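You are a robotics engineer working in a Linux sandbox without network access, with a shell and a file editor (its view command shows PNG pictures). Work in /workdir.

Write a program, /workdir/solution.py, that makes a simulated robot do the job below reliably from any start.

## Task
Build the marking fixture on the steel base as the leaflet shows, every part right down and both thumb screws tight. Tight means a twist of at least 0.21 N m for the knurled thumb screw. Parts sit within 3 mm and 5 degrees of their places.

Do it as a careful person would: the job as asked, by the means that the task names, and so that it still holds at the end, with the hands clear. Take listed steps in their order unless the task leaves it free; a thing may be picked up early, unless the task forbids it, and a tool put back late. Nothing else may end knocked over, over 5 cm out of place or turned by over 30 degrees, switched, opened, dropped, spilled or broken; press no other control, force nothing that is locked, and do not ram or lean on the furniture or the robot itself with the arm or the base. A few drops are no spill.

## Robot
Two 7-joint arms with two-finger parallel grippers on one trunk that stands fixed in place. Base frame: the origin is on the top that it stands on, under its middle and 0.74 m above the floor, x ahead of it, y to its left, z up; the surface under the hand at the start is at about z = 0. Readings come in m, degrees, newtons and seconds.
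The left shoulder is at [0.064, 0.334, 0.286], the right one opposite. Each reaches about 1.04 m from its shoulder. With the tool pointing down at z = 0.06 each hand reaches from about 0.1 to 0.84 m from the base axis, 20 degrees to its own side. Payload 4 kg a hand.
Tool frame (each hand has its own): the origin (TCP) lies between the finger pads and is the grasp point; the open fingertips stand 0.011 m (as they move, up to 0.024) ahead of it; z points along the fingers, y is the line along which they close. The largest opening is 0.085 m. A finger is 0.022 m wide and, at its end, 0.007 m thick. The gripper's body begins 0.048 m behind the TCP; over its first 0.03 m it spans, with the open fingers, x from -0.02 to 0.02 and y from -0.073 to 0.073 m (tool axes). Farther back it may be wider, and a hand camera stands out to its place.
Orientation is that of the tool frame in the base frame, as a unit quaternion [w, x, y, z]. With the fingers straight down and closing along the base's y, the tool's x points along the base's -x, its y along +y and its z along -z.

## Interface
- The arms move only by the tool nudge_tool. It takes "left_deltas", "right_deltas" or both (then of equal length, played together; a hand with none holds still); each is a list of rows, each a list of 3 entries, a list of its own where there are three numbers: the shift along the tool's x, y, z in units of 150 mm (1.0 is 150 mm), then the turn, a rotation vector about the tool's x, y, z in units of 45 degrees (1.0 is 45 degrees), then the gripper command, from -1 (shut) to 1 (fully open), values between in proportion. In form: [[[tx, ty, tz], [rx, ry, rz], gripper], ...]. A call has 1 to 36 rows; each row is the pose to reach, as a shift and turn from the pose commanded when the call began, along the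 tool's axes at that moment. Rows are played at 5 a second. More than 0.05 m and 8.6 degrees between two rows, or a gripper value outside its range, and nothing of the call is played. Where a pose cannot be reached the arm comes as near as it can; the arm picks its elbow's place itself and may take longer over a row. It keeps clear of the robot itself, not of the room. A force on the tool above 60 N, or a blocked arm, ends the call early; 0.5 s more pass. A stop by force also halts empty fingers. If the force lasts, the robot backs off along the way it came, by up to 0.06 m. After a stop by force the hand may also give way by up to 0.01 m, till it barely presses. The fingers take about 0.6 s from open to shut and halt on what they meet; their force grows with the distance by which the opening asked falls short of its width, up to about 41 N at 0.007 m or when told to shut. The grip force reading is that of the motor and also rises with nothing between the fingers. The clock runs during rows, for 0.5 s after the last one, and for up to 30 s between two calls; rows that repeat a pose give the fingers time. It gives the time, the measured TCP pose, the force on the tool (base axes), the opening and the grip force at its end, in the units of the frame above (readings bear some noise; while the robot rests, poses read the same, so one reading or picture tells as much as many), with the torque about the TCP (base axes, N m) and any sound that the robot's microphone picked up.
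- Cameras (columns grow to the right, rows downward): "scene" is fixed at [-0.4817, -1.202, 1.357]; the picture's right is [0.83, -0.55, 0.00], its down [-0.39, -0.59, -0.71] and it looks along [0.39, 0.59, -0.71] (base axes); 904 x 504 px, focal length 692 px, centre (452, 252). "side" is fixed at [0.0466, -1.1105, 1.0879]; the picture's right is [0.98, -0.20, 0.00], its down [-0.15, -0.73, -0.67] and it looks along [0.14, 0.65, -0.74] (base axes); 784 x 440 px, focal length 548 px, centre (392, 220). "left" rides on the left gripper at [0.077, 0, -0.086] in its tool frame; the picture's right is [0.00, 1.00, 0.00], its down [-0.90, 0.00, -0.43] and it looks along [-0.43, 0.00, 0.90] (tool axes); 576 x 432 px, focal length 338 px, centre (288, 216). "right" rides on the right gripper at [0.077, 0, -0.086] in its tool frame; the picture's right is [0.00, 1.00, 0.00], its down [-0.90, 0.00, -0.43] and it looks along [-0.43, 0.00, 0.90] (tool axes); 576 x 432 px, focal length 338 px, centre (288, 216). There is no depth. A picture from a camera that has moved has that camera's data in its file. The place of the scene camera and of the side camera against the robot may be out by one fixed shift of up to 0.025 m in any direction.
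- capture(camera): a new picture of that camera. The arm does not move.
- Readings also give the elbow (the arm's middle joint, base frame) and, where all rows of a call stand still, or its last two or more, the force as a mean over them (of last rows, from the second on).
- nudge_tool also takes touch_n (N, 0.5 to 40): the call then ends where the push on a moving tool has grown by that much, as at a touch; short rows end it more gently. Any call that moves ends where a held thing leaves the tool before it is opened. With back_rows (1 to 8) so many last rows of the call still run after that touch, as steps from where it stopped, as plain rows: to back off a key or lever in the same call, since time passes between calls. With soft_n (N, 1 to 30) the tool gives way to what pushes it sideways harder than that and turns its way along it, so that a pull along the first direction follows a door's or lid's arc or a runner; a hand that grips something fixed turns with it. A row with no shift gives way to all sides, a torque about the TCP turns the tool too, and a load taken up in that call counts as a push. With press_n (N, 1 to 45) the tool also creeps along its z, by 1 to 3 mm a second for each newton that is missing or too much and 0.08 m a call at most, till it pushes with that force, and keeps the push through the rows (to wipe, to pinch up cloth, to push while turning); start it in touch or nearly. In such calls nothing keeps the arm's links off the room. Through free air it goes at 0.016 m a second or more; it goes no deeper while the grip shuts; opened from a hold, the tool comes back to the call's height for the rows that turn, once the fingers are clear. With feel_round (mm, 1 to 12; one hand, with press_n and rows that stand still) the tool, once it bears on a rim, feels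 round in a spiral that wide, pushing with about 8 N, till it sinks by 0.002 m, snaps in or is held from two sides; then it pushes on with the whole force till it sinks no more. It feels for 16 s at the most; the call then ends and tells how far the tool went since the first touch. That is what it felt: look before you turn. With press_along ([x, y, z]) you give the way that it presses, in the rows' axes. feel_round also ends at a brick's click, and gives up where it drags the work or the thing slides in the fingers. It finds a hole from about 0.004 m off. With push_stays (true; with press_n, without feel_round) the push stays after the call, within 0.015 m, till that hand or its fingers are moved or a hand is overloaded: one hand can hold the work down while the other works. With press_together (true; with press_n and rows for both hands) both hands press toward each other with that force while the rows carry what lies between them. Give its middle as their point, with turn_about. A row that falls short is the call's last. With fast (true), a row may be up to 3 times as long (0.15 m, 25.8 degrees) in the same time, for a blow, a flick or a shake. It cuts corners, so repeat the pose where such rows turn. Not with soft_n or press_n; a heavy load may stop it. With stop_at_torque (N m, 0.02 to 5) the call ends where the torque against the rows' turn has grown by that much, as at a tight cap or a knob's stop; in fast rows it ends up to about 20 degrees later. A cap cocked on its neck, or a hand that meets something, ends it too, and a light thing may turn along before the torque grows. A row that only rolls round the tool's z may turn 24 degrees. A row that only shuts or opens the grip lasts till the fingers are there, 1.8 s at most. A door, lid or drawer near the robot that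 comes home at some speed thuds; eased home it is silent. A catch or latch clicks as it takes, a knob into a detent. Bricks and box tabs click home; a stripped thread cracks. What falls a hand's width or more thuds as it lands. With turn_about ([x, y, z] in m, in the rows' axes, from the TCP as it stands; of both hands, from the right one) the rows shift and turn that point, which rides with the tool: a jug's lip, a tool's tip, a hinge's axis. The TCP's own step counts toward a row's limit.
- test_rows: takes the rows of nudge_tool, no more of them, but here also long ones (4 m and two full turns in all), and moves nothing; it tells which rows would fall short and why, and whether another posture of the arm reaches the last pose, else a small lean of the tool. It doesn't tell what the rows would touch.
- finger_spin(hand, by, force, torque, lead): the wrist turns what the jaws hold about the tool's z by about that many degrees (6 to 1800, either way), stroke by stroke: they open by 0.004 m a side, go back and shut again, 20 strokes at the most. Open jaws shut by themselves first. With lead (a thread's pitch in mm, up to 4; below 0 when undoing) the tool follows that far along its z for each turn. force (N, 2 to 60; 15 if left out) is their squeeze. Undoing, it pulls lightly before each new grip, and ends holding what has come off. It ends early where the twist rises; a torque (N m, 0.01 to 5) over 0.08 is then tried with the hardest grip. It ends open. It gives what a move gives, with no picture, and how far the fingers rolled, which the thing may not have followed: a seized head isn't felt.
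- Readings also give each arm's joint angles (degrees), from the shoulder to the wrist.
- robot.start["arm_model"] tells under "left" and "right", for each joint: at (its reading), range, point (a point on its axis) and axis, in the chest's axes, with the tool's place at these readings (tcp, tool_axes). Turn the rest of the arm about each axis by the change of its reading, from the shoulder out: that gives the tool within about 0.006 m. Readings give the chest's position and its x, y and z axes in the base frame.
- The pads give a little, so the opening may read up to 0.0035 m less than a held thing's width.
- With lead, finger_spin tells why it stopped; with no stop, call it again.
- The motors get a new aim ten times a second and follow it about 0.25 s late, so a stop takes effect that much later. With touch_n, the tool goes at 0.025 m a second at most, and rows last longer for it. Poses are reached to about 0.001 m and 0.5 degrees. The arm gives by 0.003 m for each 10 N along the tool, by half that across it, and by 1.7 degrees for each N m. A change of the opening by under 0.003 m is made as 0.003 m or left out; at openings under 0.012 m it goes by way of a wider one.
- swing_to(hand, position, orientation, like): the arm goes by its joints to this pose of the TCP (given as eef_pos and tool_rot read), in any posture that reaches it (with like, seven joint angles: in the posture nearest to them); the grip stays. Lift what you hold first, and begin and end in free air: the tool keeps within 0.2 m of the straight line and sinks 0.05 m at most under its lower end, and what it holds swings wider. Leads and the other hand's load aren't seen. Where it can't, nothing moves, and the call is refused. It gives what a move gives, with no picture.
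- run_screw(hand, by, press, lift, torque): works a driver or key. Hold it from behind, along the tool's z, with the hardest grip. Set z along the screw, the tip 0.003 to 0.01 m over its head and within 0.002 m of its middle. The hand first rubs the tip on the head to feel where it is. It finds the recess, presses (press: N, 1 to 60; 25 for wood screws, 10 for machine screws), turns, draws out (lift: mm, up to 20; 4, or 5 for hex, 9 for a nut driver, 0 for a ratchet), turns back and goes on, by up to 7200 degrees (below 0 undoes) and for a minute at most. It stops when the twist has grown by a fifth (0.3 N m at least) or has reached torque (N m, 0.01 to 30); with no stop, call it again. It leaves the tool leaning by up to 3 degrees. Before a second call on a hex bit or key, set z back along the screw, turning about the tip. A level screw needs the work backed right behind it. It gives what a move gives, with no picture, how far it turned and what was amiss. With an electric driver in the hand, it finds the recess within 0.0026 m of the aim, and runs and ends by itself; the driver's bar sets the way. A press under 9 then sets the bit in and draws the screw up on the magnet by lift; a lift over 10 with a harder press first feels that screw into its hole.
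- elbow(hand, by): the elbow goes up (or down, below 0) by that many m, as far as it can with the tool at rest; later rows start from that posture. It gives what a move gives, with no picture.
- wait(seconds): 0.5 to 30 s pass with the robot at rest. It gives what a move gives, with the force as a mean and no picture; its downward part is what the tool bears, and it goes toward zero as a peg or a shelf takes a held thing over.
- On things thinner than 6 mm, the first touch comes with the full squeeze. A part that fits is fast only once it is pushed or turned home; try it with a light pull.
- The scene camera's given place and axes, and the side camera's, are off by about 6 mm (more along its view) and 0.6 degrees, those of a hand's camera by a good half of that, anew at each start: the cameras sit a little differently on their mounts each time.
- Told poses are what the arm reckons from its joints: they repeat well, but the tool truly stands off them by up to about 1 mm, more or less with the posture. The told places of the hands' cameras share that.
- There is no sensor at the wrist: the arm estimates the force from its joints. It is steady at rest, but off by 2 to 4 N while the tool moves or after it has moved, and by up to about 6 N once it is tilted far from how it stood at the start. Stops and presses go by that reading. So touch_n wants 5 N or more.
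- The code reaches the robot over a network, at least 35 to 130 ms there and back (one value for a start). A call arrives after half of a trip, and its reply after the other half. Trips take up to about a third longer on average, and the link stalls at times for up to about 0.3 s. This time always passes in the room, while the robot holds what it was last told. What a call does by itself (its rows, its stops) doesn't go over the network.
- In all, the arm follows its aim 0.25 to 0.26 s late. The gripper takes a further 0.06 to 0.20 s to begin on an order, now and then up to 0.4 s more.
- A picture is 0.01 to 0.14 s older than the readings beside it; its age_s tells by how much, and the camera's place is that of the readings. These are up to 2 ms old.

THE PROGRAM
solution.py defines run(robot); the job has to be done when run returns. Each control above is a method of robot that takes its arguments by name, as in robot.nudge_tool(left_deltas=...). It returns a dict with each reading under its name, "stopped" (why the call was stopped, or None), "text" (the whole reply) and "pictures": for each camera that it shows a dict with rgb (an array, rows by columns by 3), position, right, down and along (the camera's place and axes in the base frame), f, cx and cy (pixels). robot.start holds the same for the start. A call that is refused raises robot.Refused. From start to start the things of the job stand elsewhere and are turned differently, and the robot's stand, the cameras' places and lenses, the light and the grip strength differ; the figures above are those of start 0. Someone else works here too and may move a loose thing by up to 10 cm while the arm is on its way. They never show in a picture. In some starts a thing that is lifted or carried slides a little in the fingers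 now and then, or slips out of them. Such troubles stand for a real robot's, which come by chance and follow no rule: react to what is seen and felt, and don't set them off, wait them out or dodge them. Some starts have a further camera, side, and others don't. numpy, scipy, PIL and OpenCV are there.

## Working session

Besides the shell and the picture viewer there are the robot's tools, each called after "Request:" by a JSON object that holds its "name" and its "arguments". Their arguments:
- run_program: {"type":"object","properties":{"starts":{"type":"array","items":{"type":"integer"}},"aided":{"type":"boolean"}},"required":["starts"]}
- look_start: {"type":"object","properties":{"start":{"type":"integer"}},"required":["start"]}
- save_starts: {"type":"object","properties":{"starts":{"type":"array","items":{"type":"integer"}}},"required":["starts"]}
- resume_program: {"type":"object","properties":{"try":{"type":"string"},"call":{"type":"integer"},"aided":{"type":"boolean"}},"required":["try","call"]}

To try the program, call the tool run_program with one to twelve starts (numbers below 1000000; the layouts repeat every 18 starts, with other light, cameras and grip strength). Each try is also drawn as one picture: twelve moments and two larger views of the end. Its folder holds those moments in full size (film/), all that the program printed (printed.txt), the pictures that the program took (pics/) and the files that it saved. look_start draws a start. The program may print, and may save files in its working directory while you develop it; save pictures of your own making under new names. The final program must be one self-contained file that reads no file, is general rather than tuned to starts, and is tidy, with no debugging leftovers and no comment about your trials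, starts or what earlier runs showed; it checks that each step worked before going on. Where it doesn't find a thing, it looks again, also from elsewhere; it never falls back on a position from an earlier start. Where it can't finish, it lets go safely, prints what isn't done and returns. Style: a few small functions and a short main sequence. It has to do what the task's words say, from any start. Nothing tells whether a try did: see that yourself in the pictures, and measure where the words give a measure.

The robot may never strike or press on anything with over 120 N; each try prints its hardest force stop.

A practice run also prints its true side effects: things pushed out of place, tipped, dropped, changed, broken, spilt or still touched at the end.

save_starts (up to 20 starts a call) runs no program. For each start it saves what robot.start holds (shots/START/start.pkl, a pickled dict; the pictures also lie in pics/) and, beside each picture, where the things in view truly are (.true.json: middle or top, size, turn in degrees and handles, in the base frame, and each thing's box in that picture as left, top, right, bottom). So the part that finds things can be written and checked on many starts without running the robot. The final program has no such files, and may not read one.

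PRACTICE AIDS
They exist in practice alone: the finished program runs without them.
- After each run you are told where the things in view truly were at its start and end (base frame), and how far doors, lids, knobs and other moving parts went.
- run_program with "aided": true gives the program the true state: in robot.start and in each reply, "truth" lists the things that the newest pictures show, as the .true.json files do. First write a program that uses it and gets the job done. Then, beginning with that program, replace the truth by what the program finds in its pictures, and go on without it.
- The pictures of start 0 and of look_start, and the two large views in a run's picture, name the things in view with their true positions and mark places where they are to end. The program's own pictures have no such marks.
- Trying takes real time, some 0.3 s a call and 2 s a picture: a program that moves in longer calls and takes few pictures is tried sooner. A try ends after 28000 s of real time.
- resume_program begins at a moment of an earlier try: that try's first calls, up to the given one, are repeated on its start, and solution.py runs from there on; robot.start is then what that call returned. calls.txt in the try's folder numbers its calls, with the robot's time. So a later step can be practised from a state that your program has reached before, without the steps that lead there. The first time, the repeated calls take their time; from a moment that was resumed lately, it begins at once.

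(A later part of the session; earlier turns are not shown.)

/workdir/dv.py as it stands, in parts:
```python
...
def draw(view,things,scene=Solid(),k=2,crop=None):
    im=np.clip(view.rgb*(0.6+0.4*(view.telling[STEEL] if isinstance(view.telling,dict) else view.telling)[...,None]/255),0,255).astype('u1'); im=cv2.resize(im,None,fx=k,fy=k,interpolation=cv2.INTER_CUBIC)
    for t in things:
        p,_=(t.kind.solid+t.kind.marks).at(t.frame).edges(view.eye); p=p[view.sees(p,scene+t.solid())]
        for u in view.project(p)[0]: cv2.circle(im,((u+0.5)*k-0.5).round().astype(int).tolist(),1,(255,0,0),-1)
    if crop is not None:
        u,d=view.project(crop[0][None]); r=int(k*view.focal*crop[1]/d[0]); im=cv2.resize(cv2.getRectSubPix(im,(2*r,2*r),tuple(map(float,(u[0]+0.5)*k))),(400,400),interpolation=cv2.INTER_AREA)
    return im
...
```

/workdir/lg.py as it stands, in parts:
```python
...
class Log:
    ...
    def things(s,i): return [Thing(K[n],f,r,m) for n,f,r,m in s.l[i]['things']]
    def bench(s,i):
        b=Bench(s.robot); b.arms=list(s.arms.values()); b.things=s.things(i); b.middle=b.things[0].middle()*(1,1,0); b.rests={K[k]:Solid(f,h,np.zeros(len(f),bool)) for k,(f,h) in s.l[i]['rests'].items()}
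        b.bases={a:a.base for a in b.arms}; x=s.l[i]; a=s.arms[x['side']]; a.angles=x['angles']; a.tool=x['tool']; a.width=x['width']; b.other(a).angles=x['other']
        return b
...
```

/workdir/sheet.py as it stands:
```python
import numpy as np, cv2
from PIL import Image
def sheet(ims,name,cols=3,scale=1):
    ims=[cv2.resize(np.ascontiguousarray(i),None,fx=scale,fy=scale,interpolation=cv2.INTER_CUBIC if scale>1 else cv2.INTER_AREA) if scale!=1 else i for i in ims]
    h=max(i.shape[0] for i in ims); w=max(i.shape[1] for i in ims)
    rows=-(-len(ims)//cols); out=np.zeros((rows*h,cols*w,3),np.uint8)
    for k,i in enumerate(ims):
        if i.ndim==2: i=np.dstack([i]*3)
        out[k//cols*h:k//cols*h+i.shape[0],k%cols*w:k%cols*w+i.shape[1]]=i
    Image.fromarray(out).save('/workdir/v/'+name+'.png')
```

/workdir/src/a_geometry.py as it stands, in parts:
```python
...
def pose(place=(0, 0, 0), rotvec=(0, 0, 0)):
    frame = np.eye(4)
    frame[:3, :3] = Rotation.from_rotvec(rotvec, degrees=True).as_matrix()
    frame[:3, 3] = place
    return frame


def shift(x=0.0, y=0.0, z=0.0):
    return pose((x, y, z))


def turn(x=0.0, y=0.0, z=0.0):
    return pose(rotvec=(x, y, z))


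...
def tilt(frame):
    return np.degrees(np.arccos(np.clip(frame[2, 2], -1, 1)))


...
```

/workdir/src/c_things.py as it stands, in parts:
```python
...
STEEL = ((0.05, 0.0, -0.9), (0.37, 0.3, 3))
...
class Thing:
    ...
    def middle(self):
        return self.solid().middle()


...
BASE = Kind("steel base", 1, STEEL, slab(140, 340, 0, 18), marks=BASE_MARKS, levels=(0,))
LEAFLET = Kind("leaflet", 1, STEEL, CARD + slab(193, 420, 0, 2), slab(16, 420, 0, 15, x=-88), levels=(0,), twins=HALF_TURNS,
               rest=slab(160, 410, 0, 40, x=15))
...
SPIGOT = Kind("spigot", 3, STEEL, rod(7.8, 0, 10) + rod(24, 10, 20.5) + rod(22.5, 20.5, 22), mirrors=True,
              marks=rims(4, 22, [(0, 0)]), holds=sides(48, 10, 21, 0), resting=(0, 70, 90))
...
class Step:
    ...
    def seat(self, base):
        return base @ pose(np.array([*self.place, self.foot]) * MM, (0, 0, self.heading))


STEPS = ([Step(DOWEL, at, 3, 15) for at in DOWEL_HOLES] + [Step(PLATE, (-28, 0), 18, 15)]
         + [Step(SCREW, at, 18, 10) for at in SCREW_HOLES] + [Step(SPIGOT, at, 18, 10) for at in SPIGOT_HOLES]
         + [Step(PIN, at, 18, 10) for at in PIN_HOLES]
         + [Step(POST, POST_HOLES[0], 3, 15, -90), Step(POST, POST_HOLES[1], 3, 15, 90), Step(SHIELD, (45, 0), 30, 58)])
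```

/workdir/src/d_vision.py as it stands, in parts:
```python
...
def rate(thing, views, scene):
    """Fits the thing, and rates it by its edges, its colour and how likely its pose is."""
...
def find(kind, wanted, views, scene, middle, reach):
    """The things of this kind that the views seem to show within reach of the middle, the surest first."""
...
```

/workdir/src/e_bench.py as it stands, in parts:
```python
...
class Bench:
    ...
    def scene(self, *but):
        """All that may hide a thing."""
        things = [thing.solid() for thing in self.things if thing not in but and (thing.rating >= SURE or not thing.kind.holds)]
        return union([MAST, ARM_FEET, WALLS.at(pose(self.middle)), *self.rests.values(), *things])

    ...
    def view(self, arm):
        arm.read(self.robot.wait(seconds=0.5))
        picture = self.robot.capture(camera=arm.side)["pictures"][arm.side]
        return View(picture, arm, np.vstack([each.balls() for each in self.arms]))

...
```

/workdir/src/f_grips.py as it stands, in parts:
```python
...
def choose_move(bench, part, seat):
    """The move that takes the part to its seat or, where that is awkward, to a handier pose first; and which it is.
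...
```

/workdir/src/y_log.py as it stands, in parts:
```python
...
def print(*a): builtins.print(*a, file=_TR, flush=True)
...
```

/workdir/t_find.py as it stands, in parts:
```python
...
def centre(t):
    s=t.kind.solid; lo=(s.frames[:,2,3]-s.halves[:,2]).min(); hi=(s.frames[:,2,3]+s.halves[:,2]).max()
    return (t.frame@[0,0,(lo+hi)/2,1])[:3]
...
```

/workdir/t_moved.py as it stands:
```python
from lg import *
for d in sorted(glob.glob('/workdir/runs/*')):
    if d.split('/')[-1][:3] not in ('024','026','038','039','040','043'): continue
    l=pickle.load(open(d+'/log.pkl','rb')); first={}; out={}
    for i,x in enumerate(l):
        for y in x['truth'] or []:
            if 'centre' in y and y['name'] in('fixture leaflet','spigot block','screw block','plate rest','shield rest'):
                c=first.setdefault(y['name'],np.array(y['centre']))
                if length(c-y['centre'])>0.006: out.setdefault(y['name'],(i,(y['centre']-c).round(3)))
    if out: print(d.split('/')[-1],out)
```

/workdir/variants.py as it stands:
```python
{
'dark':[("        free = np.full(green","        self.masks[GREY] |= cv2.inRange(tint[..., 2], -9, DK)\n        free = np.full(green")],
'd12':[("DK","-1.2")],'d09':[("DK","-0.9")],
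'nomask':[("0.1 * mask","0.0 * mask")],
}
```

Request:
{"name": "run_program", "arguments": {"starts": [113,114,115,116,117,118,119,120,121,122,123,124], "aided": true}}

```text
start 113: the program ran to its end; ended at 2267 s after 715 calls; force stops 0; side effects: none; picture: runs/046_start113/film.png
truly, at the start (base frame, m): blue nest plate middle [0.382, 0.222, 0.017], turned -1.0 degrees; dowel pin middle [0.536, -0.257, 0.015], turned 16.0 degrees; grooved post middle [0.457, -0.33, 0.046], turned -90.0 degrees; dowel pin middle [0.151, -0.286, 0.015], turned -106.0 degrees; grooved post middle [0.457, -0.39, 0.046], turned 90.0 degrees; round spigot middle [0.12, 0.225, 0.011], turned 28.0 degrees; brass stop pin middle [0.445, 0.127, 0.019], turned 104.0 degrees; round spigot middle [0.577, 0.299, 0.011], turned -90.0 degrees; brass stop pin middle [0.337, 0.287, 0.019], turned -79.0 degrees; round spigot middle [0.173, 0.359, 0.011], turned 139.0 degrees; brass stop pin middle [0.481, 0.13, 0.019], turned 69.0 degrees; orange beam shield middle [0.362, -0.215, 0.049], turned -72.0 degrees; knurled thumb screw middle [0.598, -0.343, 0.014], turned 64.0 degrees; knurled thumb screw middle [0.338, -0.503, 0.014], turned 91.0 degrees; plate rest middle [0.382, 0.222, 0.006], turned -91.0 degrees; shield rest middle [0.362, -0.215, 0.01], turned -72.0 degrees
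truly, at the end (base frame, m): blue nest plate middle [0.264, -0.005, 0.023], turned -90.0 degrees; dowel pin middle [0.25, -0.113, 0.018], turned 11.0 degrees; grooved post middle [0.337, -0.125, 0.046], turned 90.0 degrees; dowel pin middle [0.25, 0.103, 0.018], turned -107.0 degrees; grooved post middle [0.337, 0.115, 0.046], turned -90.0 degrees; round spigot middle [0.263, 0.065, 0.029], turned 43.0 degrees; brass stop pin middle [0.284, 0.035, 0.037], turned -143.0 degrees; round spigot middle [0.264, -0.005, 0.029], turned 97.0 degrees; brass stop pin middle [0.284, -0.105, 0.037], turned -48.0 degrees; round spigot middle [0.263, -0.076, 0.029], turned -128.0 degrees; brass stop pin middle [0.284, -0.034, 0.037], turned 113.0 degrees; orange beam shield middle [0.337, -0.006, 0.073], turned 0.0 degrees; knurled thumb screw middle [0.264, -0.14, 0.032], turned 111.0 degrees; knurled thumb screw middle [0.264, 0.13, 0.032], turned 35.0 degrees
END [t2267 v137 cpu190] [] ['DROP spigot', 'aside spigot', 'aside spigot', 'FLIP']

start 114: the program ran to its end; ended at 2238 s after 747 calls; force stops 0; side effects: none; picture: runs/046_start114/film.png
truly, at the start (base frame, m): blue nest plate middle [0.291, 0.2, 0.017], turned -4.0 degrees; dowel pin middle [0.171, -0.176, 0.015], turned -167.0 degrees; grooved post middle [0.457, -0.38, 0.046], turned -90.0 degrees; dowel pin middle [0.242, -0.356, 0.015], turned -89.0 degrees; grooved post middle [0.457, -0.44, 0.046], turned 90.0 degrees; round spigot middle [0.175, 0.373, 0.011], turned 52.0 degrees; brass stop pin middle [0.534, 0.079, 0.019], turned -143.0 degrees; round spigot middle [0.517, 0.38, 0.017], turned -115.0 degrees; brass stop pin middle [0.447, 0.453, 0.019], turned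 107.0 degrees; round spigot middle [0.261, 0.368, 0.011], turned -60.0 degrees; brass stop pin middle [0.449, -0.041, 0.019], turned -151.0 degrees; orange beam shield middle [0.382, -0.279, 0.049], turned -91.0 degrees; knurled thumb screw middle [0.401, -0.349, 0.018], turned 89.0 degrees; knurled thumb screw middle [0.555, -0.477, 0.014], turned 85.0 degrees; fixture leaflet middle [0.636, -0.164, 0.133], turned -87.0 degrees; shield rest middle [0.382, -0.279, 0.01], turned -91.0 degrees
truly, at the end (base frame, m): blue nest plate middle [0.264, -0.055, 0.023], turned -90.0 degrees; dowel pin middle [0.25, -0.163, 0.018], turned 57.0 degrees; grooved post middle [0.337, -0.175, 0.046], turned 90.0 degrees; dowel pin middle [0.25, 0.053, 0.018], turned 79.0 degrees; grooved post middle [0.337, 0.065, 0.046], turned -90.0 degrees; round spigot middle [0.263, -0.055, 0.029], turned -91.0 degrees; brass stop pin middle [0.283, -0.084, 0.037], turned -113.0 degrees; round spigot middle [0.263, -0.125, 0.029], turned 42.0 degrees; brass stop pin middle [0.283, -0.154, 0.037], turned 102.0 degrees; round spigot middle [0.264, 0.015, 0.029], turned -8.0 degrees; brass stop pin middle [0.284, -0.014, 0.037], turned 84.0 degrees; orange beam shield middle [0.337, -0.056, 0.073], turned -180.0 degrees; knurled thumb screw middle [0.264, -0.19, 0.032], turned 162.0 degrees; knurled thumb screw middle [0.264, 0.08, 0.032], turned 29.0 degrees
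END [t2238 v147 cpu209] [] ['DROP plate', 'DROP screw', 'aside screw', 'DROP pin', 'FLIP']

start 115: the program ran to its end; ended at 2471 s after 787 calls; force stops 0; side effects: none; picture: runs/046_start115/film.png
truly, at the start (base frame, m): blue nest plate middle [0.405, 0.07, 0.017], turned -2.0 degrees; dowel pin middle [0.454, -0.402, 0.015], turned -147.0 degrees; grooved post middle [0.385, -0.464, 0.046], turned -85.0 degrees; dowel pin middle [0.397, -0.61, 0.015], turned -48.0 degrees; grooved post middle [0.39, -0.524, 0.046], turned 95.0 degrees; round spigot middle [0.092, 0.216, 0.011], turned 136.0 degrees; brass stop pin middle [0.106, 0.01, 0.019], turned 178.0 degrees; round spigot middle [0.462, -0.102, 0.011], turned -134.0 degrees; brass stop pin middle [0.431, 0.136, 0.019], turned -65.0 degrees; round spigot middle [0.322, 0.35, 0.011], turned -20.0 degrees; brass stop pin middle [0.403, -0.047, 0.019], turned -115.0 degrees; orange beam shield middle [0.303, -0.384, 0.049], turned -96.0 degrees; knurled thumb screw middle [0.473, -0.538, 0.014], turned 50.0 degrees; knurled thumb screw middle [0.569, -0.521, 0.014], turned 20.0 degrees; plate rest middle [0.405, 0.07, 0.006], turned -92.0 degrees; screw block middle [0.308, -0.501, 0.008], turned -85.0 degrees
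truly, at the end (base frame, m): blue nest plate middle [0.264, -0.155, 0.023], turned -90.0 degrees; dowel pin middle [0.25, -0.263, 0.018], turned -156.0 degrees; grooved post middle [0.337, -0.275, 0.046], turned 90.0 degrees; dowel pin middle [0.25, -0.047, 0.018], turned 131.0 degrees; grooved post middle [0.337, -0.035, 0.046], turned -90.0 degrees; round spigot middle [0.264, -0.155, 0.029], turned -83.0 degrees; brass stop pin middle [0.285, -0.185, 0.037], turned -76.0 degrees; round spigot middle [0.264, -0.085, 0.029], turned 46.0 degrees; brass stop pin middle [0.284, -0.254, 0.037], turned -140.0 degrees; round spigot middle [0.264, -0.226, 0.029], turned 53.0 degrees; brass stop pin middle [0.285, -0.114, 0.037], turned 129.0 degrees; orange beam shield middle [0.337, -0.156, 0.073], turned 180.0 degrees; knurled thumb screw middle [0.264, -0.02, 0.032], turned 114.0 degrees; knurled thumb screw middle [0.264, -0.29, 0.032], turned -150.0 degrees
END [t2471 v151 cpu238] [] ['DROP pin', 'aside pin', 'aside pin', 'DROP post', 'FLIP', 'aside post', 'DROP shield', 'drag']

start 116: the program ran to its end; ended at 2484 s after 810 calls; force stops 0; side effects: none; picture: runs/046_start116/film.png
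truly, at the start (base frame, m): blue nest plate middle [0.406, 0.279, 0.017], turned -3.0 degrees; dowel pin middle [0.497, -0.379, 0.015], turned 180.0 degrees; grooved post middle [0.441, -0.275, 0.046], turned -89.0 degrees; dowel pin middle [0.435, -0.424, 0.015], turned -118.0 degrees; grooved post middle [0.442, -0.335, 0.046], turned 91.0 degrees; round spigot middle [0.323, 0.555, 0.011], turned -17.0 degrees; brass stop pin middle [0.224, 0.528, 0.019], turned -3.0 degrees; round spigot middle [0.164, 0.395, 0.011], turned -156.0 degrees; brass stop pin middle [0.287, 0.35, 0.019], turned 168.0 degrees; round spigot middle [0.575, 0.402, 0.011], turned 86.0 degrees; brass stop pin middle [0.516, 0.075, 0.019], turned 106.0 degrees; orange beam shield middle [0.369, -0.181, 0.049], turned -74.0 degrees; knurled thumb screw middle [0.213, -0.304, 0.014], turned -177.0 degrees; knurled thumb screw middle [0.378, -0.432, 0.014], turned 157.0 degrees; plate rest middle [0.406, 0.279, 0.006], turned -93.0 degrees; spigot block middle [0.377, 0.428, 0.008], turned -90.0 degrees
truly, at the end (base frame, m): blue nest plate middle [0.264, 0.044, 0.023], turned -90.0 degrees; dowel pin middle [0.25, 0.153, 0.018], turned -101.0 degrees; grooved post middle [0.337, 0.165, 0.046], turned -90.0 degrees; dowel pin middle [0.25, -0.063, 0.018], turned 30.0 degrees; grooved post middle [0.337, -0.075, 0.046], turned 90.0 degrees; round spigot middle [0.263, -0.025, 0.029], turned -28.0 degrees; brass stop pin middle [0.283, -0.054, 0.037], turned -123.0 degrees; round spigot middle [0.264, 0.044, 0.029], turned 164.0 degrees; brass stop pin middle [0.283, 0.016, 0.037], turned -73.0 degrees; round spigot middle [0.264, 0.114, 0.029], turned -127.0 degrees; brass stop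 pin middle [0.284, 0.085, 0.037], turned 91.0 degrees; orange beam shield middle [0.337, 0.045, 0.073], turned 0.0 degrees; knurled thumb screw middle [0.264, -0.09, 0.032], turned -17.0 degrees; knurled thumb screw middle [0.264, 0.18, 0.032], turned 51.0 degrees
truly, parts that move: brown mailer left inner wall turns from 90 (shut) to 0 (open) degrees: 0 at the start, 0 to 0 on the way, 0 at the end
END [t2484 v158 cpu214] [] ['DROP dowel', 'aside dowel', 'aside spigot', 'DROP spigot', 'aside spigot', 'DROP post', 'FLIP']

start 117: the program ran to its end; ended at 2500 s after 810 calls; force stops 0; side effects: none; picture: runs/046_start117/film.png
truly, at the start (base frame, m): blue nest plate middle [0.43, 0.192, 0.017], turned 7.0 degrees; dowel pin middle [0.574, -0.35, 0.015], turned 94.0 degrees; grooved post middle [0.434, -0.417, 0.046], turned -100.0 degrees; dowel pin middle [0.467, -0.066, 0.015], turned 164.0 degrees; grooved post middle [0.424, -0.476, 0.046], turned 80.0 degrees; round spigot middle [0.176, 0.276, 0.011], turned -65.0 degrees; brass stop pin middle [0.38, 0.463, 0.019], turned -57.0 degrees; round spigot middle [0.268, 0.437, 0.011], turned -178.0 degrees; brass stop pin middle [0.52, 0.291, 0.019], turned -151.0 degrees; round spigot middle [0.521, 0.453, 0.011], turned -65.0 degrees; brass stop pin middle [0.649, 0.314, 0.019], turned -14.0 degrees; orange beam shield middle [0.293, -0.281, 0.049], turned -90.0 degrees; knurled thumb screw middle [0.356, -0.403, 0.024], turned -100.0 degrees; knurled thumb screw middle [0.319, -0.491, 0.018], turned -78.0 degrees; fixture leaflet middle [0.643, -0.103, 0.133], turned -93.0 degrees; spigot block middle [0.377, 0.327, 0.008], turned -90.0 degrees
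truly, at the end (base frame, m): blue nest plate middle [0.264, -0.055, 0.023], turned -90.0 degrees; dowel pin middle [0.25, 0.053, 0.018], turned -168.0 degrees; grooved post middle [0.337, -0.175, 0.046], turned 90.0 degrees; dowel pin middle [0.25, -0.163, 0.018], turned -169.0 degrees; grooved post middle [0.337, 0.065, 0.046], turned -90.0 degrees; round spigot middle [0.264, 0.016, 0.029], turned -126.0 degrees; brass stop pin middle [0.284, -0.153, 0.037], turned -33.0 degrees; round spigot middle [0.264, -0.054, 0.029], turned -159.0 degrees; brass stop pin middle [0.284, -0.014, 0.037], turned 121.0 degrees; round spigot middle [0.264, -0.124, 0.029], turned 57.0 degrees; brass stop pin middle [0.284, -0.084, 0.037], turned 88.0 degrees; orange beam shield middle [0.337, -0.054, 0.073], turned 0.0 degrees; knurled thumb screw middle [0.264, -0.19, 0.032], turned 47.0 degrees; knurled thumb screw middle [0.264, 0.08, 0.032], turned 53.0 degrees
END [t2500 v158 cpu239] [] ['DROP plate', 'DROP spigot', 'DROP pin', 'aside pin', 'aside pin', 'FLIP', 'DROP shield', 'drag', 'drag']

start 118: the program ran to its end; ended at 3153 s after 1042 calls; force stops 0; side effects: none; picture: runs/046_start118/film.png
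truly, at the start (base frame, m): blue nest plate middle [0.361, 0.195, 0.017], turned 0.0 degrees; dowel pin middle [0.273, -0.348, 0.015], turned -20.0 degrees; grooved post middle [0.377, -0.415, 0.046], turned -75.0 degrees; dowel pin middle [0.183, -0.191, 0.015], turned 7.0 degrees; grooved post middle [0.392, -0.473, 0.046], turned 105.0 degrees; round spigot middle [0.366, 0.399, 0.013], turned 163.0 degrees; brass stop pin middle [0.376, 0.11, 0.019], turned 155.0 degrees; round spigot middle [0.091, 0.227, 0.011], turned 127.0 degrees; brass stop pin middle [0.462, -0.07, 0.019], turned -73.0 degrees; round spigot middle [0.519, 0.085, 0.011], turned -19.0 degrees; brass stop pin middle [0.488, -0.035, 0.019], turned -69.0 degrees; orange beam shield middle [0.382, -0.267, 0.049], turned -79.0 degrees; knurled thumb screw middle [0.557, -0.358, 0.014], turned -101.0 degrees; knurled thumb screw middle [0.487, -0.431, 0.014], turned 131.0 degrees; plate rest middle [0.361, 0.195, 0.006], turned -90.0 degrees; shield rest middle [0.382, -0.267, 0.01], turned -79.0 degrees
truly, at the end (base frame, m): blue nest plate middle [0.264, -0.055, 0.023], turned -90.0 degrees; dowel pin middle [0.25, 0.053, 0.018], turned -147.0 degrees; grooved post middle [0.337, -0.175, 0.046], turned 90.0 degrees; dowel pin middle [0.25, -0.163, 0.018], turned 168.0 degrees; grooved post middle [0.337, 0.065, 0.046], turned -90.0 degrees; round spigot middle [0.263, -0.124, 0.029], turned 18.0 degrees; brass stop pin middle [0.284, -0.013, 0.037], turned 156.0 degrees; round spigot middle [0.264, -0.055, 0.029], turned -179.0 degrees; brass stop pin middle [0.283, -0.084, 0.037], turned -114.0 degrees; round spigot middle [0.264, 0.016, 0.029], turned -87.0 degrees; brass stop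 pin middle [0.283, -0.154, 0.037], turned 102.0 degrees; orange beam shield middle [0.337, -0.054, 0.073], turned 180.0 degrees; knurled thumb screw middle [0.264, 0.08, 0.032], turned -111.0 degrees; knurled thumb screw middle [0.264, -0.19, 0.032], turned 79.0 degrees
END [t3154 v208 cpu316] [] ['DROP dowel', 'aside dowel', 'DROP screw', 'aside screw', 'aside spigot', 'aside spigot', 'DROP pin', 'aside pin', 'aside pin', 'FLIP', 'DROP post', 'aside post']

start 119: the program ran to its end; ended at 2779 s after 947 calls; force stops 0; side effects: none; picture: runs/046_start119/film.png
truly, at the start (base frame, m): blue nest plate middle [0.338, 0.167, 0.017], turned 2.0 degrees; dowel pin middle [0.142, -0.341, 0.015], turned -116.0 degrees; grooved post middle [0.404, -0.479, 0.046], turned -109.0 degrees; dowel pin middle [0.431, -0.251, 0.015], turned 126.0 degrees; grooved post middle [0.384, -0.536, 0.046], turned 71.0 degrees; round spigot middle [0.04, 0.199, 0.011], turned -144.0 degrees; brass stop pin middle [0.102, 0.26, 0.019], turned -59.0 degrees; round spigot middle [0.561, 0.252, 0.011], turned -158.0 degrees; brass stop pin middle [0.362, 0.349, 0.019], turned 167.0 degrees; round spigot middle [0.375, 0.03, 0.011], turned -168.0 degrees; brass stop pin middle [0.35, 0.407, 0.019], turned -114.0 degrees; orange beam shield middle [0.301, -0.333, 0.049], turned -92.0 degrees; knurled thumb screw middle [0.471, -0.336, 0.014], turned 167.0 degrees; knurled thumb screw middle [0.486, -0.469, 0.014], turned 170.0 degrees; fixture leaflet middle [0.618, -0.157, 0.133], turned -92.0 degrees; shield rest middle [0.301, -0.333, 0.01], turned -92.0 degrees
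truly, at the end (base frame, m): blue nest plate middle [0.213, -0.105, 0.023], turned -90.0 degrees; dowel pin middle [0.2, -0.213, 0.018], turned 79.0 degrees; grooved post middle [0.404, -0.479, 0.046], turned -109.0 degrees; dowel pin middle [0.2, 0.003, 0.018], turned -11.0 degrees; grooved post middle [0.384, -0.536, 0.046], turned 71.0 degrees; round spigot middle [0.213, -0.104, 0.029], turned 55.0 degrees; brass stop pin middle [0.102, 0.26, 0.019], turned -59.0 degrees; round spigot middle [0.532, -0.003, 0.025], turned -58.0 degrees; brass stop pin middle [0.362, 0.349, 0.019], turned 167.0 degrees; round spigot middle [0.213, -0.035, 0.029], turned 150.0 degrees; brass stop pin middle [0.35, 0.407, 0.019], turned -114.0 degrees; orange beam shield middle [0.301, -0.333, 0.049], turned -92.0 degrees; knurled thumb screw middle [0.214, -0.24, 0.032], turned 28.0 degrees; knurled thumb screw middle [0.214, 0.03, 0.032], turned 32.0 degrees
truly, parts that move: brown mailer left inner wall turns from 90 (shut) to 0 (open) degrees: 0 at the start, 0 to 0 on the way, 0 at the end
END [t2779 v218 cpu258] ['spigot'] ['aside dowel', 'DROP dowel', 'aside dowel', 'aside screw', 'aside screw', 'DROP screw', 'aside screw', 'aside screw', 'DROP spigot']

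start 120: the program ran to its end; ended at 3296 s after 1119 calls; force stops 0; side effects: none; picture: runs/046_start120/film.png
truly, at the start (base frame, m): blue nest plate middle [0.401, 0.192, 0.017], turned 2.0 degrees; dowel pin middle [0.442, -0.209, 0.015], turned 1.0 degrees; grooved post middle [0.352, -0.394, 0.046], turned -84.0 degrees; dowel pin middle [0.158, -0.123, 0.015], turned -83.0 degrees; grooved post middle [0.359, -0.454, 0.046], turned 96.0 degrees; round spigot middle [0.312, 0.392, 0.012], turned 147.0 degrees; brass stop pin middle [0.134, 0.076, 0.019], turned -71.0 degrees; round spigot middle [0.164, 0.384, 0.011], turned -47.0 degrees; brass stop pin middle [0.578, 0.35, 0.019], turned -51.0 degrees; round spigot middle [0.395, 0.474, 0.011], turned -159.0 degrees; brass stop pin middle [0.46, 0.039, 0.019], turned 47.0 degrees; orange beam shield middle [0.265, -0.286, 0.049], turned -80.0 degrees; knurled thumb screw middle [0.478, -0.428, 0.014], turned 99.0 degrees; knurled thumb screw middle [0.545, -0.449, 0.014], turned 150.0 degrees; fixture leaflet middle [0.631, -0.104, 0.133], turned -94.0 degrees; spigot block middle [0.379, 0.317, 0.008], turned -91.0 degrees
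truly, at the end (base frame, m): blue nest plate middle [0.264, -0.054, 0.023], turned -90.0 degrees; dowel pin middle [0.25, 0.053, 0.018], turned -101.0 degrees; grooved post middle [0.337, 0.065, 0.046], turned -90.0 degrees; dowel pin middle [0.25, -0.163, 0.018], turned -56.0 degrees; grooved post middle [0.337, -0.175, 0.046], turned 90.0 degrees; round spigot middle [0.263, -0.054, 0.029], turned 63.0 degrees; brass stop pin middle [0.284, -0.084, 0.037], turned -27.0 degrees; round spigot middle [0.264, 0.016, 0.029], turned 95.0 degrees; brass stop pin middle [0.284, -0.153, 0.037], turned -63.0 degrees; round spigot middle [0.263, -0.125, 0.029], turned -41.0 degrees; brass stop pin middle [0.283, -0.013, 0.037], turned 18.0 degrees; orange beam shield middle [0.337, -0.054, 0.073], turned 0.0 degrees; knurled thumb screw middle [0.264, 0.08, 0.032], turned -13.0 degrees; knurled thumb screw middle [0.264, -0.19, 0.032], turned 66.0 degrees
truly, parts that move: brown mailer left inner wall turns from 90 (shut) to 0 (open) degrees: 0 at the start, 0 to 0 on the way, 0 at the end
END [t3296 v227 cpu352] [] ['DROP plate', 'aside screw', 'DROP screw', 'aside screw', 'aside screw', 'DROP spigot', 'aside pin', 'aside pin', 'DROP post', 'aside post', 'aside post', 'FLIP']

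start 121: the program ran to its end; ended at 3063 s after 1021 calls; force stops 0; side effects: none; picture: runs/046_start121/film.png
truly, at the start (base frame, m): blue nest plate middle [0.353, 0.345, 0.017], turned 0.0 degrees; dowel pin middle [0.401, -0.37, 0.015], turned 56.0 degrees; grooved post middle [0.473, -0.231, 0.046], turned -95.0 degrees; dowel pin middle [0.207, -0.361, 0.015], turned 142.0 degrees; grooved post middle [0.468, -0.291, 0.046], turned 85.0 degrees; round spigot middle [0.112, 0.515, 0.011], turned 31.0 degrees; brass stop pin middle [0.363, 0.215, 0.019], turned -37.0 degrees; round spigot middle [0.558, 0.447, 0.011], turned -160.0 degrees; brass stop pin middle [0.34, 0.402, 0.019], turned 33.0 degrees; round spigot middle [0.427, 0.182, 0.011], turned 154.0 degrees; brass stop pin middle [0.486, 0.224, 0.019], turned 156.0 degrees; orange beam shield middle [0.355, -0.134, 0.049], turned -83.0 degrees; knurled thumb screw middle [0.073, -0.172, 0.014], turned -68.0 degrees; knurled thumb screw middle [0.235, -0.3, 0.014], turned 121.0 degrees; fixture leaflet middle [0.632, 0.051, 0.133], turned -86.0 degrees; shield rest middle [0.355, -0.134, 0.01], turned -83.0 degrees
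truly, at the end (base frame, m): blue nest plate middle [0.214, 0.094, 0.023], turned -90.0 degrees; dowel pin middle [0.2, 0.203, 0.018], turned 127.0 degrees; grooved post middle [0.287, -0.025, 0.046], turned 90.0 degrees; dowel pin middle [0.2, -0.013, 0.018], turned -12.0 degrees; grooved post middle [0.287, 0.215, 0.046], turned -90.0 degrees; round spigot middle [0.213, 0.024, 0.029], turned 19.0 degrees; brass stop pin middle [0.233, -0.005, 0.037], turned -170.0 degrees; round spigot middle [0.214, 0.094, 0.029], turned 112.0 degrees; brass stop pin middle [0.234, 0.065, 0.037], turned 78.0 degrees; round spigot middle [0.214, 0.164, 0.029], turned -111.0 degrees; brass stop pin middle [0.234, 0.135, 0.037], turned -47.0 degrees; orange beam shield middle [0.288, 0.094, 0.073], turned 0.0 degrees; knurled thumb screw middle [0.214, -0.04, 0.032], turned 86.0 degrees; knurled thumb screw middle [0.214, 0.23, 0.032], turned -37.0 degrees
END [t3063 v195 cpu316] [] ['DROP dowel', 'aside dowel', 'DROP screw', 'aside screw', 'aside screw', 'DROP pin', 'aside pin', 'aside pin', 'aside pin', 'FLIP', 'aside post', 'DROP shield', 'drag']

start 122: the program ran to its end; ended at 3931 s after 1402 calls; force stops 0; side effects: none; picture: runs/046_start122/film.png
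truly, at the start (base frame, m): blue nest plate middle [0.403, 0.307, 0.017], turned 0.0 degrees; dowel pin middle [0.41, -0.394, 0.015], turned -39.0 degrees; grooved post middle [0.455, -0.274, 0.046], turned -90.0 degrees; dowel pin middle [0.176, -0.167, 0.015], turned -128.0 degrees; grooved post middle [0.455, -0.334, 0.046], turned 90.0 degrees; round spigot middle [0.46, 0.137, 0.011], turned 93.0 degrees; brass stop pin middle [0.235, 0.359, 0.006], turned 117.0 degrees; round spigot middle [0.189, 0.49, 0.011], turned -109.0 degrees; brass stop pin middle [0.548, 0.502, 0.019], turned -123.0 degrees; round spigot middle [0.384, 0.226, 0.011], turned -114.0 degrees; brass stop pin middle [0.642, 0.319, 0.019], turned -46.0 degrees; orange beam shield middle [0.339, -0.193, 0.049], turned -88.0 degrees; knurled thumb screw middle [0.57, -0.351, 0.014], turned 52.0 degrees; knurled thumb screw middle [0.282, -0.42, 0.014], turned 30.0 degrees; fixture leaflet middle [0.68, -0.025, 0.133], turned -90.0 degrees; shield rest middle [0.339, -0.193, 0.01], turned -88.0 degrees
truly, at the end (base frame, m): blue nest plate middle [0.264, 0.044, 0.023], turned -90.0 degrees; dowel pin middle [0.25, -0.063, 0.018], turned -124.0 degrees; grooved post middle [0.337, -0.075, 0.046], turned 90.0 degrees; dowel pin middle [0.25, 0.153, 0.018], turned -78.0 degrees; grooved post middle [0.337, 0.165, 0.046], turned -90.0 degrees; round spigot middle [0.264, 0.044, 0.029], turned -175.0 degrees; brass stop pin middle [0.283, 0.015, 0.037], turned 69.0 degrees; round spigot middle [0.264, -0.026, 0.029], turned -91.0 degrees; brass stop pin middle [0.283, -0.055, 0.037], turned 167.0 degrees; round spigot middle [0.263, 0.114, 0.029], turned -154.0 degrees; brass stop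 pin middle [0.283, 0.085, 0.037], turned -75.0 degrees; orange beam shield middle [0.337, 0.044, 0.073], turned -180.0 degrees; knurled thumb screw middle [0.264, 0.18, 0.032], turned 57.0 degrees; knurled thumb screw middle [0.264, -0.09, 0.032], turned -171.0 degrees
END [t3931 v283 cpu445] [] ['aside dowel', 'aside screw', 'DROP spigot', 'aside pin', 'aside pin', 'aside pin', 'aside pin', 'aside pin', 'aside pin', 'aside pin', 'aside pin', 'DROP post', 'FLIP', 'aside post', 'aside post', 'DROP shield', 'drag', 'drag', 'drag', 'drag']

start 123: the program ran to its end; ended at 1533 s after 406 calls; force stops 0; side effects: none; picture: runs/046_start123/film.png
truly, at the start (base frame, m): blue nest plate middle [0.311, 0.349, 0.017], turned 3.0 degrees; dowel pin middle [0.546, -0.197, 0.015], turned 121.0 degrees; grooved post middle [0.393, -0.22, 0.046], turned -80.0 degrees; dowel pin middle [0.399, 0.043, 0.015], turned 91.0 degrees; grooved post middle [0.403, -0.279, 0.046], turned 100.0 degrees; brass stop pin middle [0.464, 0.286, 0.019], turned 173.0 degrees; round spigot middle [0.35, 0.618, 0.011], turned 10.0 degrees; brass stop pin middle [0.502, 0.247, 0.019], turned 94.0 degrees; round spigot middle [0.399, 0.155, 0.011], turned -138.0 degrees; brass stop pin middle [0.535, 0.491, 0.019], turned -44.0 degrees; orange beam shield middle [0.338, -0.14, 0.049], turned -92.0 degrees; knurled thumb screw middle [0.314, -0.235, 0.024], turned -80.0 degrees; knurled thumb screw middle [0.449, -0.393, 0.014], turned 57.0 degrees; shield rest middle [0.338, -0.14, 0.01], turned -92.0 degrees; spigot block middle [0.327, 0.478, 0.008], turned -90.0 degrees; plate rest middle [0.311, 0.349, 0.006], turned -87.0 degrees
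truly, at the end (base frame, m): blue nest plate middle [0.311, 0.349, 0.017], turned 3.0 degrees; dowel pin middle [0.72, -0.169, 0.006], turned 90.0 degrees; grooved post middle [0.393, -0.22, 0.046], turned -80.0 degrees; dowel pin middle [0.2, 0.203, 0.018], turned -60.0 degrees; grooved post middle [0.403, -0.279, 0.046], turned 100.0 degrees; round spigot middle [0.218, 0.598, 0.011], turned 33.0 degrees; brass stop pin middle [0.464, 0.286, 0.019], turned 173.0 degrees; round spigot middle [0.35, 0.618, 0.011], turned 10.0 degrees; brass stop pin middle [0.502, 0.247, 0.019], turned 94.0 degrees; round spigot middle [0.399, 0.155, 0.011], turned -138.0 degrees; brass stop pin middle [0.535, 0.491, 0.019], turned -44.0 degrees; orange beam shield middle [0.338, -0.14, 0.049], turned -92.0 degrees; knurled thumb screw middle [0.314, -0.235, 0.024], turned -80.0 degrees; knurled thumb screw middle [0.449, -0.393, 0.014], turned 57.0 degrees
truly, parts that move: brown mailer left inner wall turns from 90 (shut) to 0 (open) degrees: 0 at the start, 0 to 0 on the way, 0 at the end
END [t1533 v103 cpu524] ['dowel'] ['DROP dowel', 'drag', 'drag', 'drag', 'drag', 'drag', 'drag', 'drag', 'drag', 'drag', 'drag', 'drag', 'drag', 'drag', 'drag', 'drag', 'drag', 'drag', 'drag', 'drag', 'drag', 'drag']

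start 124: the program ran to its end; ended at 3237 s after 1076 calls; force stops 0; side effects: none; picture: runs/046_start124/film.png
truly, at the start (base frame, m): blue nest plate middle [0.273, 0.255, 0.017], turned -3.0 degrees; grooved post middle [0.41, -0.333, 0.046], turned -93.0 degrees; dowel pin middle [0.397, -0.447, 0.015], turned -18.0 degrees; grooved post middle [0.407, -0.393, 0.046], turned 87.0 degrees; round spigot middle [0.182, 0.474, 0.011], turned -137.0 degrees; brass stop pin middle [0.248, 0.504, 0.019], turned 7.0 degrees; round spigot middle [0.465, 0.524, 0.011], turned 39.0 degrees; brass stop pin middle [0.39, 0.189, 0.019], turned -148.0 degrees; round spigot middle [0.399, 0.052, 0.011], turned -172.0 degrees; brass stop pin middle [0.42, 0.463, 0.019], turned 144.0 degrees; orange beam shield middle [0.267, -0.226, 0.049], turned -91.0 degrees; knurled thumb screw middle [0.511, -0.4, 0.014], turned -180.0 degrees; knurled thumb screw middle [0.478, -0.482, 0.014], turned -30.0 degrees; fixture leaflet middle [0.595, 0.038, 0.133], turned -88.0 degrees; shield rest middle [0.267, -0.226, 0.01], turned -91.0 degrees; screw block middle [0.329, -0.359, 0.008], turned -93.0 degrees
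truly, at the end (base frame, m): blue nest plate middle [0.214, -0.006, 0.023], turned -90.0 degrees; dowel pin middle [0.2, -0.113, 0.018], turned -77.0 degrees; grooved post middle [0.287, -0.125, 0.046], turned 90.0 degrees; dowel pin middle [0.2, 0.103, 0.018], turned 154.0 degrees; grooved post middle [0.287, 0.115, 0.046], turned -90.0 degrees; round spigot middle [0.214, -0.006, 0.029], turned -88.0 degrees; brass stop pin middle [0.235, -0.104, 0.037], turned -68.0 degrees; round spigot middle [0.214, -0.075, 0.029], turned 7.0 degrees; brass stop pin middle [0.234, 0.035, 0.037], turned 20.0 degrees; round spigot middle [0.214, 0.064, 0.029], turned -98.0 degrees; brass stop pin middle [0.234, -0.034, 0.037], turned 21.0 degrees; orange beam shield middle [0.287, -0.006, 0.073], turned -180.0 degrees; knurled thumb screw middle [0.214, 0.13, 0.032], turned 25.0 degrees; knurled thumb screw middle [0.214, -0.14, 0.032], turned -34.0 degrees
END [t3237 v202 cpu307] [] ['DROP dowel', 'aside dowel', 'aside dowel', 'aside dowel', 'aside dowel', 'DROP plate', 'aside screw', 'DROP screw', 'aside screw', 'aside screw', 'aside screw', 'aside pin', 'aside pin', 'aside pin', 'DROP pin', 'aside pin', 'FLIP']
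```

```bash
cd /workdir; cat tq.sh; tail -45 runs/046_start119/trace.txt | cut -c1-200; echo; tail -22 runs/046_start123/trace.txt | cut -c1-200; python t_moved.py 2>/dev/null | grep 046; sed -i "s/not in ('024','026','038','039','040','043')/not in sys.argv[1:]/" t_moved.py; python t_moved.py 046
```

```text
#!/bin/sh
# tq.sh RUN [width]: trace without routine lines
sed "s/ cpu[0-9]*//; s/'//g; s/ank and bears.*//" runs/$1/trace.txt | grep -v "SOUND\|STOP.*left the tool\|REFUSED\|POSTURE\|new \[\]$\|spun\|^ cal\|^ done\|^  hover 0\.[5-9]" | cut -c1-${2:-150}
 done err [ 0.8 -0.7  0.3] true t0 y150.0
STEP spigot (-28, 0) [t1702 v98 cpu176]
 update [t1733 v101 cpu179] 3 new ['spigot [ 39 199  11] t0 h-0 r0.92']
 part spigot [ 39 199  11] t0 h-0 r0.92 err [-0.9  0.5 -0. ] true t0 y-144.0
 move [t1733 v101 cpu182] direct C1.53 right g1.24 c0.25/0.04 lean5/5
  hover 0.83 [ 0.3 -1.2  0.1]
  press {'feel_round': 4} [-0.3  1.8  0.9] [ 3.  -1.9  6.4] 
  seated 2 0.88 True 0.43
 done err [ 0.8 -1.7  0.3] true t0 y55.0
STEP spigot (-28, -70) [t1816 v104 cpu183]
 update [t1849 v107 cpu186] 3 new ['spigot [560 253  11] t0 h156 r0.93']
 part spigot [560 253  11] t0 h156 r0.93 err [-0.5  0.9 -0. ] true t0 y-158.0
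 move [t1849 v107 cpu187] direct C1.29 left g1.10 c0.01/0.18 lean0/0
  hover 0.72 [0.6 0.2 0.3]
spigot: the spigot is not in the hand
 update [t1900 v111 cpu191] 3 new ['spigot [645 291  11] t0 h37 r0.85']
 update [t1934 v114 cpu194] 3 new ['spigot [645 291  11] t0 h-155 r0.93']
 part spigot [645 291  11] t0 h-155 r0.93 err [-0.5  1.3 -0. ] true t0 y-159.0
 move [t1934 v114 cpu195] direct C1.28 left g1.10 c0.00/0.18 lean0/0
  hover 0.73 [-0.  -0.2  0. ]
   SOUND ['heard: thud']
  DEV DROP at [0.509 0.    0.31 ]
spigot: dev drop
  LOST at [0.521 0.004 0.279] from [0.645 0.291 0.   ] 0.0
 lead spigot [509   0  11] t0 h0 r0.00
 update [t2007 v118 cpu197] 3 new []
 update [t2101 v130 cpu208] 12 new ['post [ 403 -479   47] t0 h-109 r0.80'] doubt ['post [ 360 -527   54] t0 h67 r0.18']
 update [t2177 v142 cpu212] 12 new []
   REFUSED True [-110.  -47.   24.   97.   16.   89.  -84.] [-112.  -43.   24.  136.   14.   76.  -38.]
   REFUSED False [-111.  -46.   24.  116.   15.   82.  -62.] [-112.  -43.   24.  136.   14.   76.  -38.]
 update [t2289 v154 cpu222] 12 new []
 update [t2360 v166 cpu226] 12 new []
 update [t2449 v178 cpu229] 12 new []
 update [t2534 v190 cpu239] 12 new []
 lead spigot [ 672 -269   42] t27 h-160 r0.37
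 update [t2569 v192 cpu242] 2 new []
 update [t2648 v204 cpu246] 12 new []
   POSTURE [ -58.    1.  -29.  127.  -16.   59. -168.] [ -39.    0.  -10.  127.  -17.   60. -168.]
   POSTURE [ -53.   -1.  -33.  126.  -10.   58. -168.] [ -33.   -1.  -14.  126.  -10.   58. -168.]
 update [t2740 v216 cpu253] 12 new []
 lead spigot [ 684 -260   52] t90 h-84 r0.37
 update [t2769 v218 cpu257] 2 new []
FAILED no spigot is to be seen
Stopped: no spigot is to be seen. Not done: spigot, brass pin, brass pin, brass pin, grooved post, grooved post, beam shield.
END [t2779 v218 cpu258]

dowel: there is no room for the hand at the dowel
 update [t1289 v88 cpu422] 3 new ['dowel [ 720 -172   14] t43 h-1 r0.75'] doubt ['post [ 668 -149   68] t180 h88 r0.05']
 part dowel [ 720 -172   14] t43 h-1 r0.75 err [ 0.3 -2.8  8.1] true t90 y90.0
dowel: there is no room for the hand at the dowel
 update [t1334 v91 cpu447] 3 new ['dowel [ 721 -168    6] t90 h86 r0.64'] doubt ['post [ 668 -149   68] t180 h88 r0.05']
 part dowel [ 721 -168    6] t90 h86 r0.64 err [1.2 1.2 0. ] true t90 y90.0
dowel: there is no room for the hand at the dowel
 update [t1389 v95 cpu465] 4 new ['dowel [ 721 -170    6] t90 h-89 r0.66'] doubt ['post [ 668 -149   68] t180 h88 r0.08']
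 part dowel [ 721 -170    6] t90 h-89 r0.66 err [ 0.7 -0.6 -0. ] true t90 y90.0
dowel: there is no room for the hand at the dowel
 update [t1440 v99 cpu485] 4 new ['dowel [ 721 -169    6] t90 h-85 r0.80'] doubt ['post [ 668 -149   68] t180 h88 r0.02']
 part dowel [ 721 -169    6] t90 h-85 r0.80 err [ 1.1  0.2 -0. ] true t90 y90.0
dowel: there is no room for the hand at the dowel
 update [t1474 v101 cpu500] 2 new ['dowel [ 721 -170    6] t90 h87 r0.88'] doubt ['post [ 668 -149   68] t180 h88 r0.04']
 part dowel [ 721 -170    6] t90 h87 r0.88 err [ 0.7 -0.7  0. ] true t90 y90.0
dowel: there is no room for the hand at the dowel
 update [t1511 v103 cpu517] 2 new ['dowel [ 721 -170    6] t90 h87 r0.89'] doubt ['post [ 668 -149   68] t180 h88 r0.05']
 part dowel [ 721 -170    6] t90 h87 r0.89 err [ 0.9 -0.6  0. ] true t90 y90.0
dowel: there is no room for the hand at the dowel
FAILED the dowel could not be seated
Stopped: the dowel could not be seated. Not done: dowel, nest plate, thumb screw, thumb screw, spigot, spigot, spigot, brass pin, brass pin, brass pin, grooved post, grooved post, beam shield.
END [t1533 v103 cpu524]
046_start122 {'shield rest': (273, array([-0.015, -0.013,  0.   ]))}
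```

```bash
cd /workdir && python lg.py 046_start119 115 116 117 && cp v/t.png v/t1.png && python lg.py 046_start123 100 101 102; python - <<'EOF'
from lg import *
L=Log('046_start119'); print([(t.kind.name,t.frame[:3,3].round(3),np.degrees(np.arctan2(t.frame[1,0],t.frame[0,0])).round()) for t in L.things(117) if t.kind is LEAFLET],[y for y in L.l[117]['truth'] if 'spigot' in y['name']])
L=Log('046_start123'); print([(t.kind.name,t.frame[:3,3].round(3),np.degrees(np.arctan2(t.frame[1,0],t.frame[0,0])).round()) for t in L.things(100) if t.kind in (LEAFLET,BASE)])
EOF
```

```text
[('leaflet', array([ 0.618, -0.157,  0.003]), np.float64(-2.0))] [{'name': 'round spigot', 'centre': [0.213, -0.104, 0.029], 'size': [0.048, 0.048, 0.022], 'yaw': 55.0, 'tilt': 0, 'foot_top_z': [0.019, 0.04]}, {'name': 'round spigot', 'centre': [0.532, -0.003, 0.025], 'size': [0.048, 0.048, 0.022], 'yaw': -58.0, 'tilt': 120, 'foot_top_z': [-0.009, 0.06]}, {'name': 'round spigot', 'centre': [0.213, -0.035, 0.029], 'size': [0.048, 0.048, 0.022], 'yaw': 150.0, 'tilt': 0, 'foot_top_z': [0.019, 0.04]}]
[('steel base', array([ 0.241,  0.095, -0.   ]), np.float64(-0.0)), ('leaflet', array([0.63 , 0.05 , 0.002]), np.float64(-0.0))]
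```

View /workdir/v/t1.png

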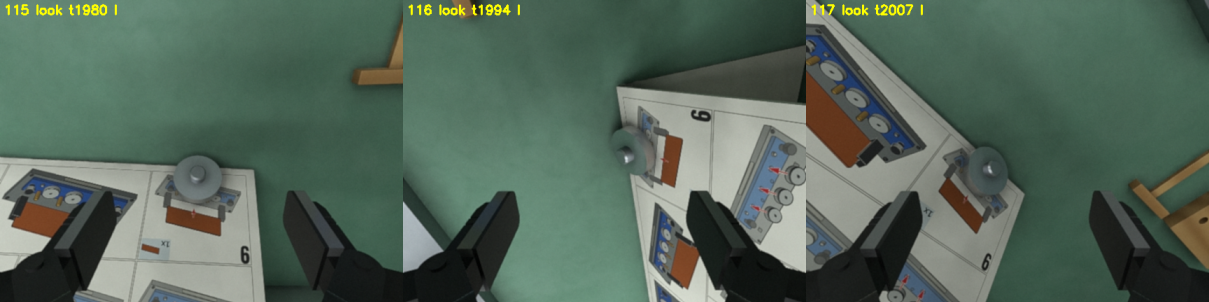

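View /workdir/v/t.png

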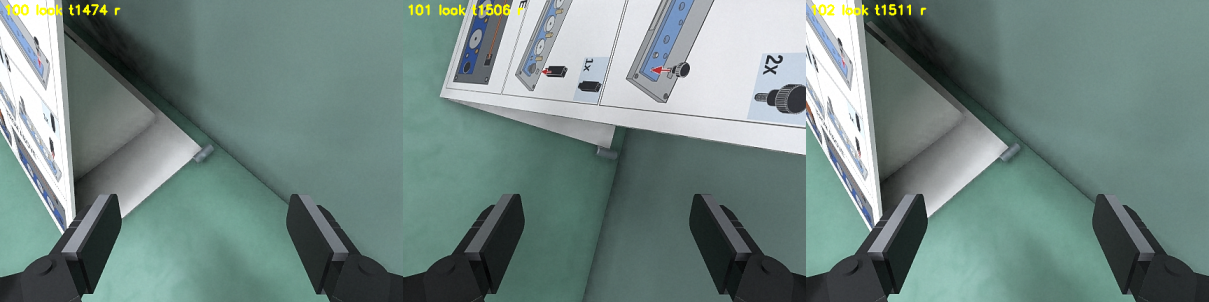

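```bash
cd /workdir && cat > /tmp/t.py <<'EOF'
import sys; sys.path.insert(0,'/workdir')
from t_close import *
import dv
L=Log('046_start119'); b=L.bench(115); views=[L.view(i) for i in (115,116,117)]
b.things=[t for t in b.things if t.rating>0]
sc=b.scene(); t0=time.time()
f=find(SPIGOT,1,views,sc,np.array([0.52,0]),(0.15,0.15)); print([(centre(t).round(3),round(tilt(t.frame)),round(t.rating,2),t.dbg) for t in f],time.time()-t0)
tr=Thing(SPIGOT,pose((0.532,-0.003,0.025))@turn(y=-120)@shift(z=-0.011)@turn()); 
for a in (120,-120):
    tr=Thing(SPIGOT,pose((0.532,-0.003,0.025))@turn(y=a)@shift(z=-0.011)); print(a,rate(tr,views,sc),tr.dbg,centre(tr),tilt(tr.frame))
    if a==120: keep=tr
ims=[]
for v in views:
    c=(keep.middle(),0.09); ims.append(draw(v,[keep],crop=c))
for v in views:
    v.rgb=np.dstack([v.masks[STEEL]]*3).astype('f4'); ims.append(draw(v,[],crop=c))
sheet(ims,'t',3,1)
m,d=choose_move(b,keep,STEPS[7].seat(b.things[0].frame)); print(m.cost,d)
EOF
OMP_NUM_THREADS=1 python /tmp/t.py
```

```text
[(array([0.543, 0.043, 0.028]), 90, np.float64(0.44), (0.3, 0.68, 0.0)), (array([0.616, 0.048, 0.023]), 103, np.float64(0.36), (0.65, 0.74, 0.16)), (array([ 0.518, -0.11 ,  0.03 ]), 119, np.float64(0.3), (0.24, 0.56, 0.0))] 6.595695972442627
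120 0.46166936642452827 (0.6, 0.52, 0.0) [ 0.5313 -0.0018  0.0268] 120.77006966434328
-120 0.18467841140673533 (0.25, 0.31, 0.0) [ 0.5311 -0.0036  0.0256] 120.78828814622167
inf True
```

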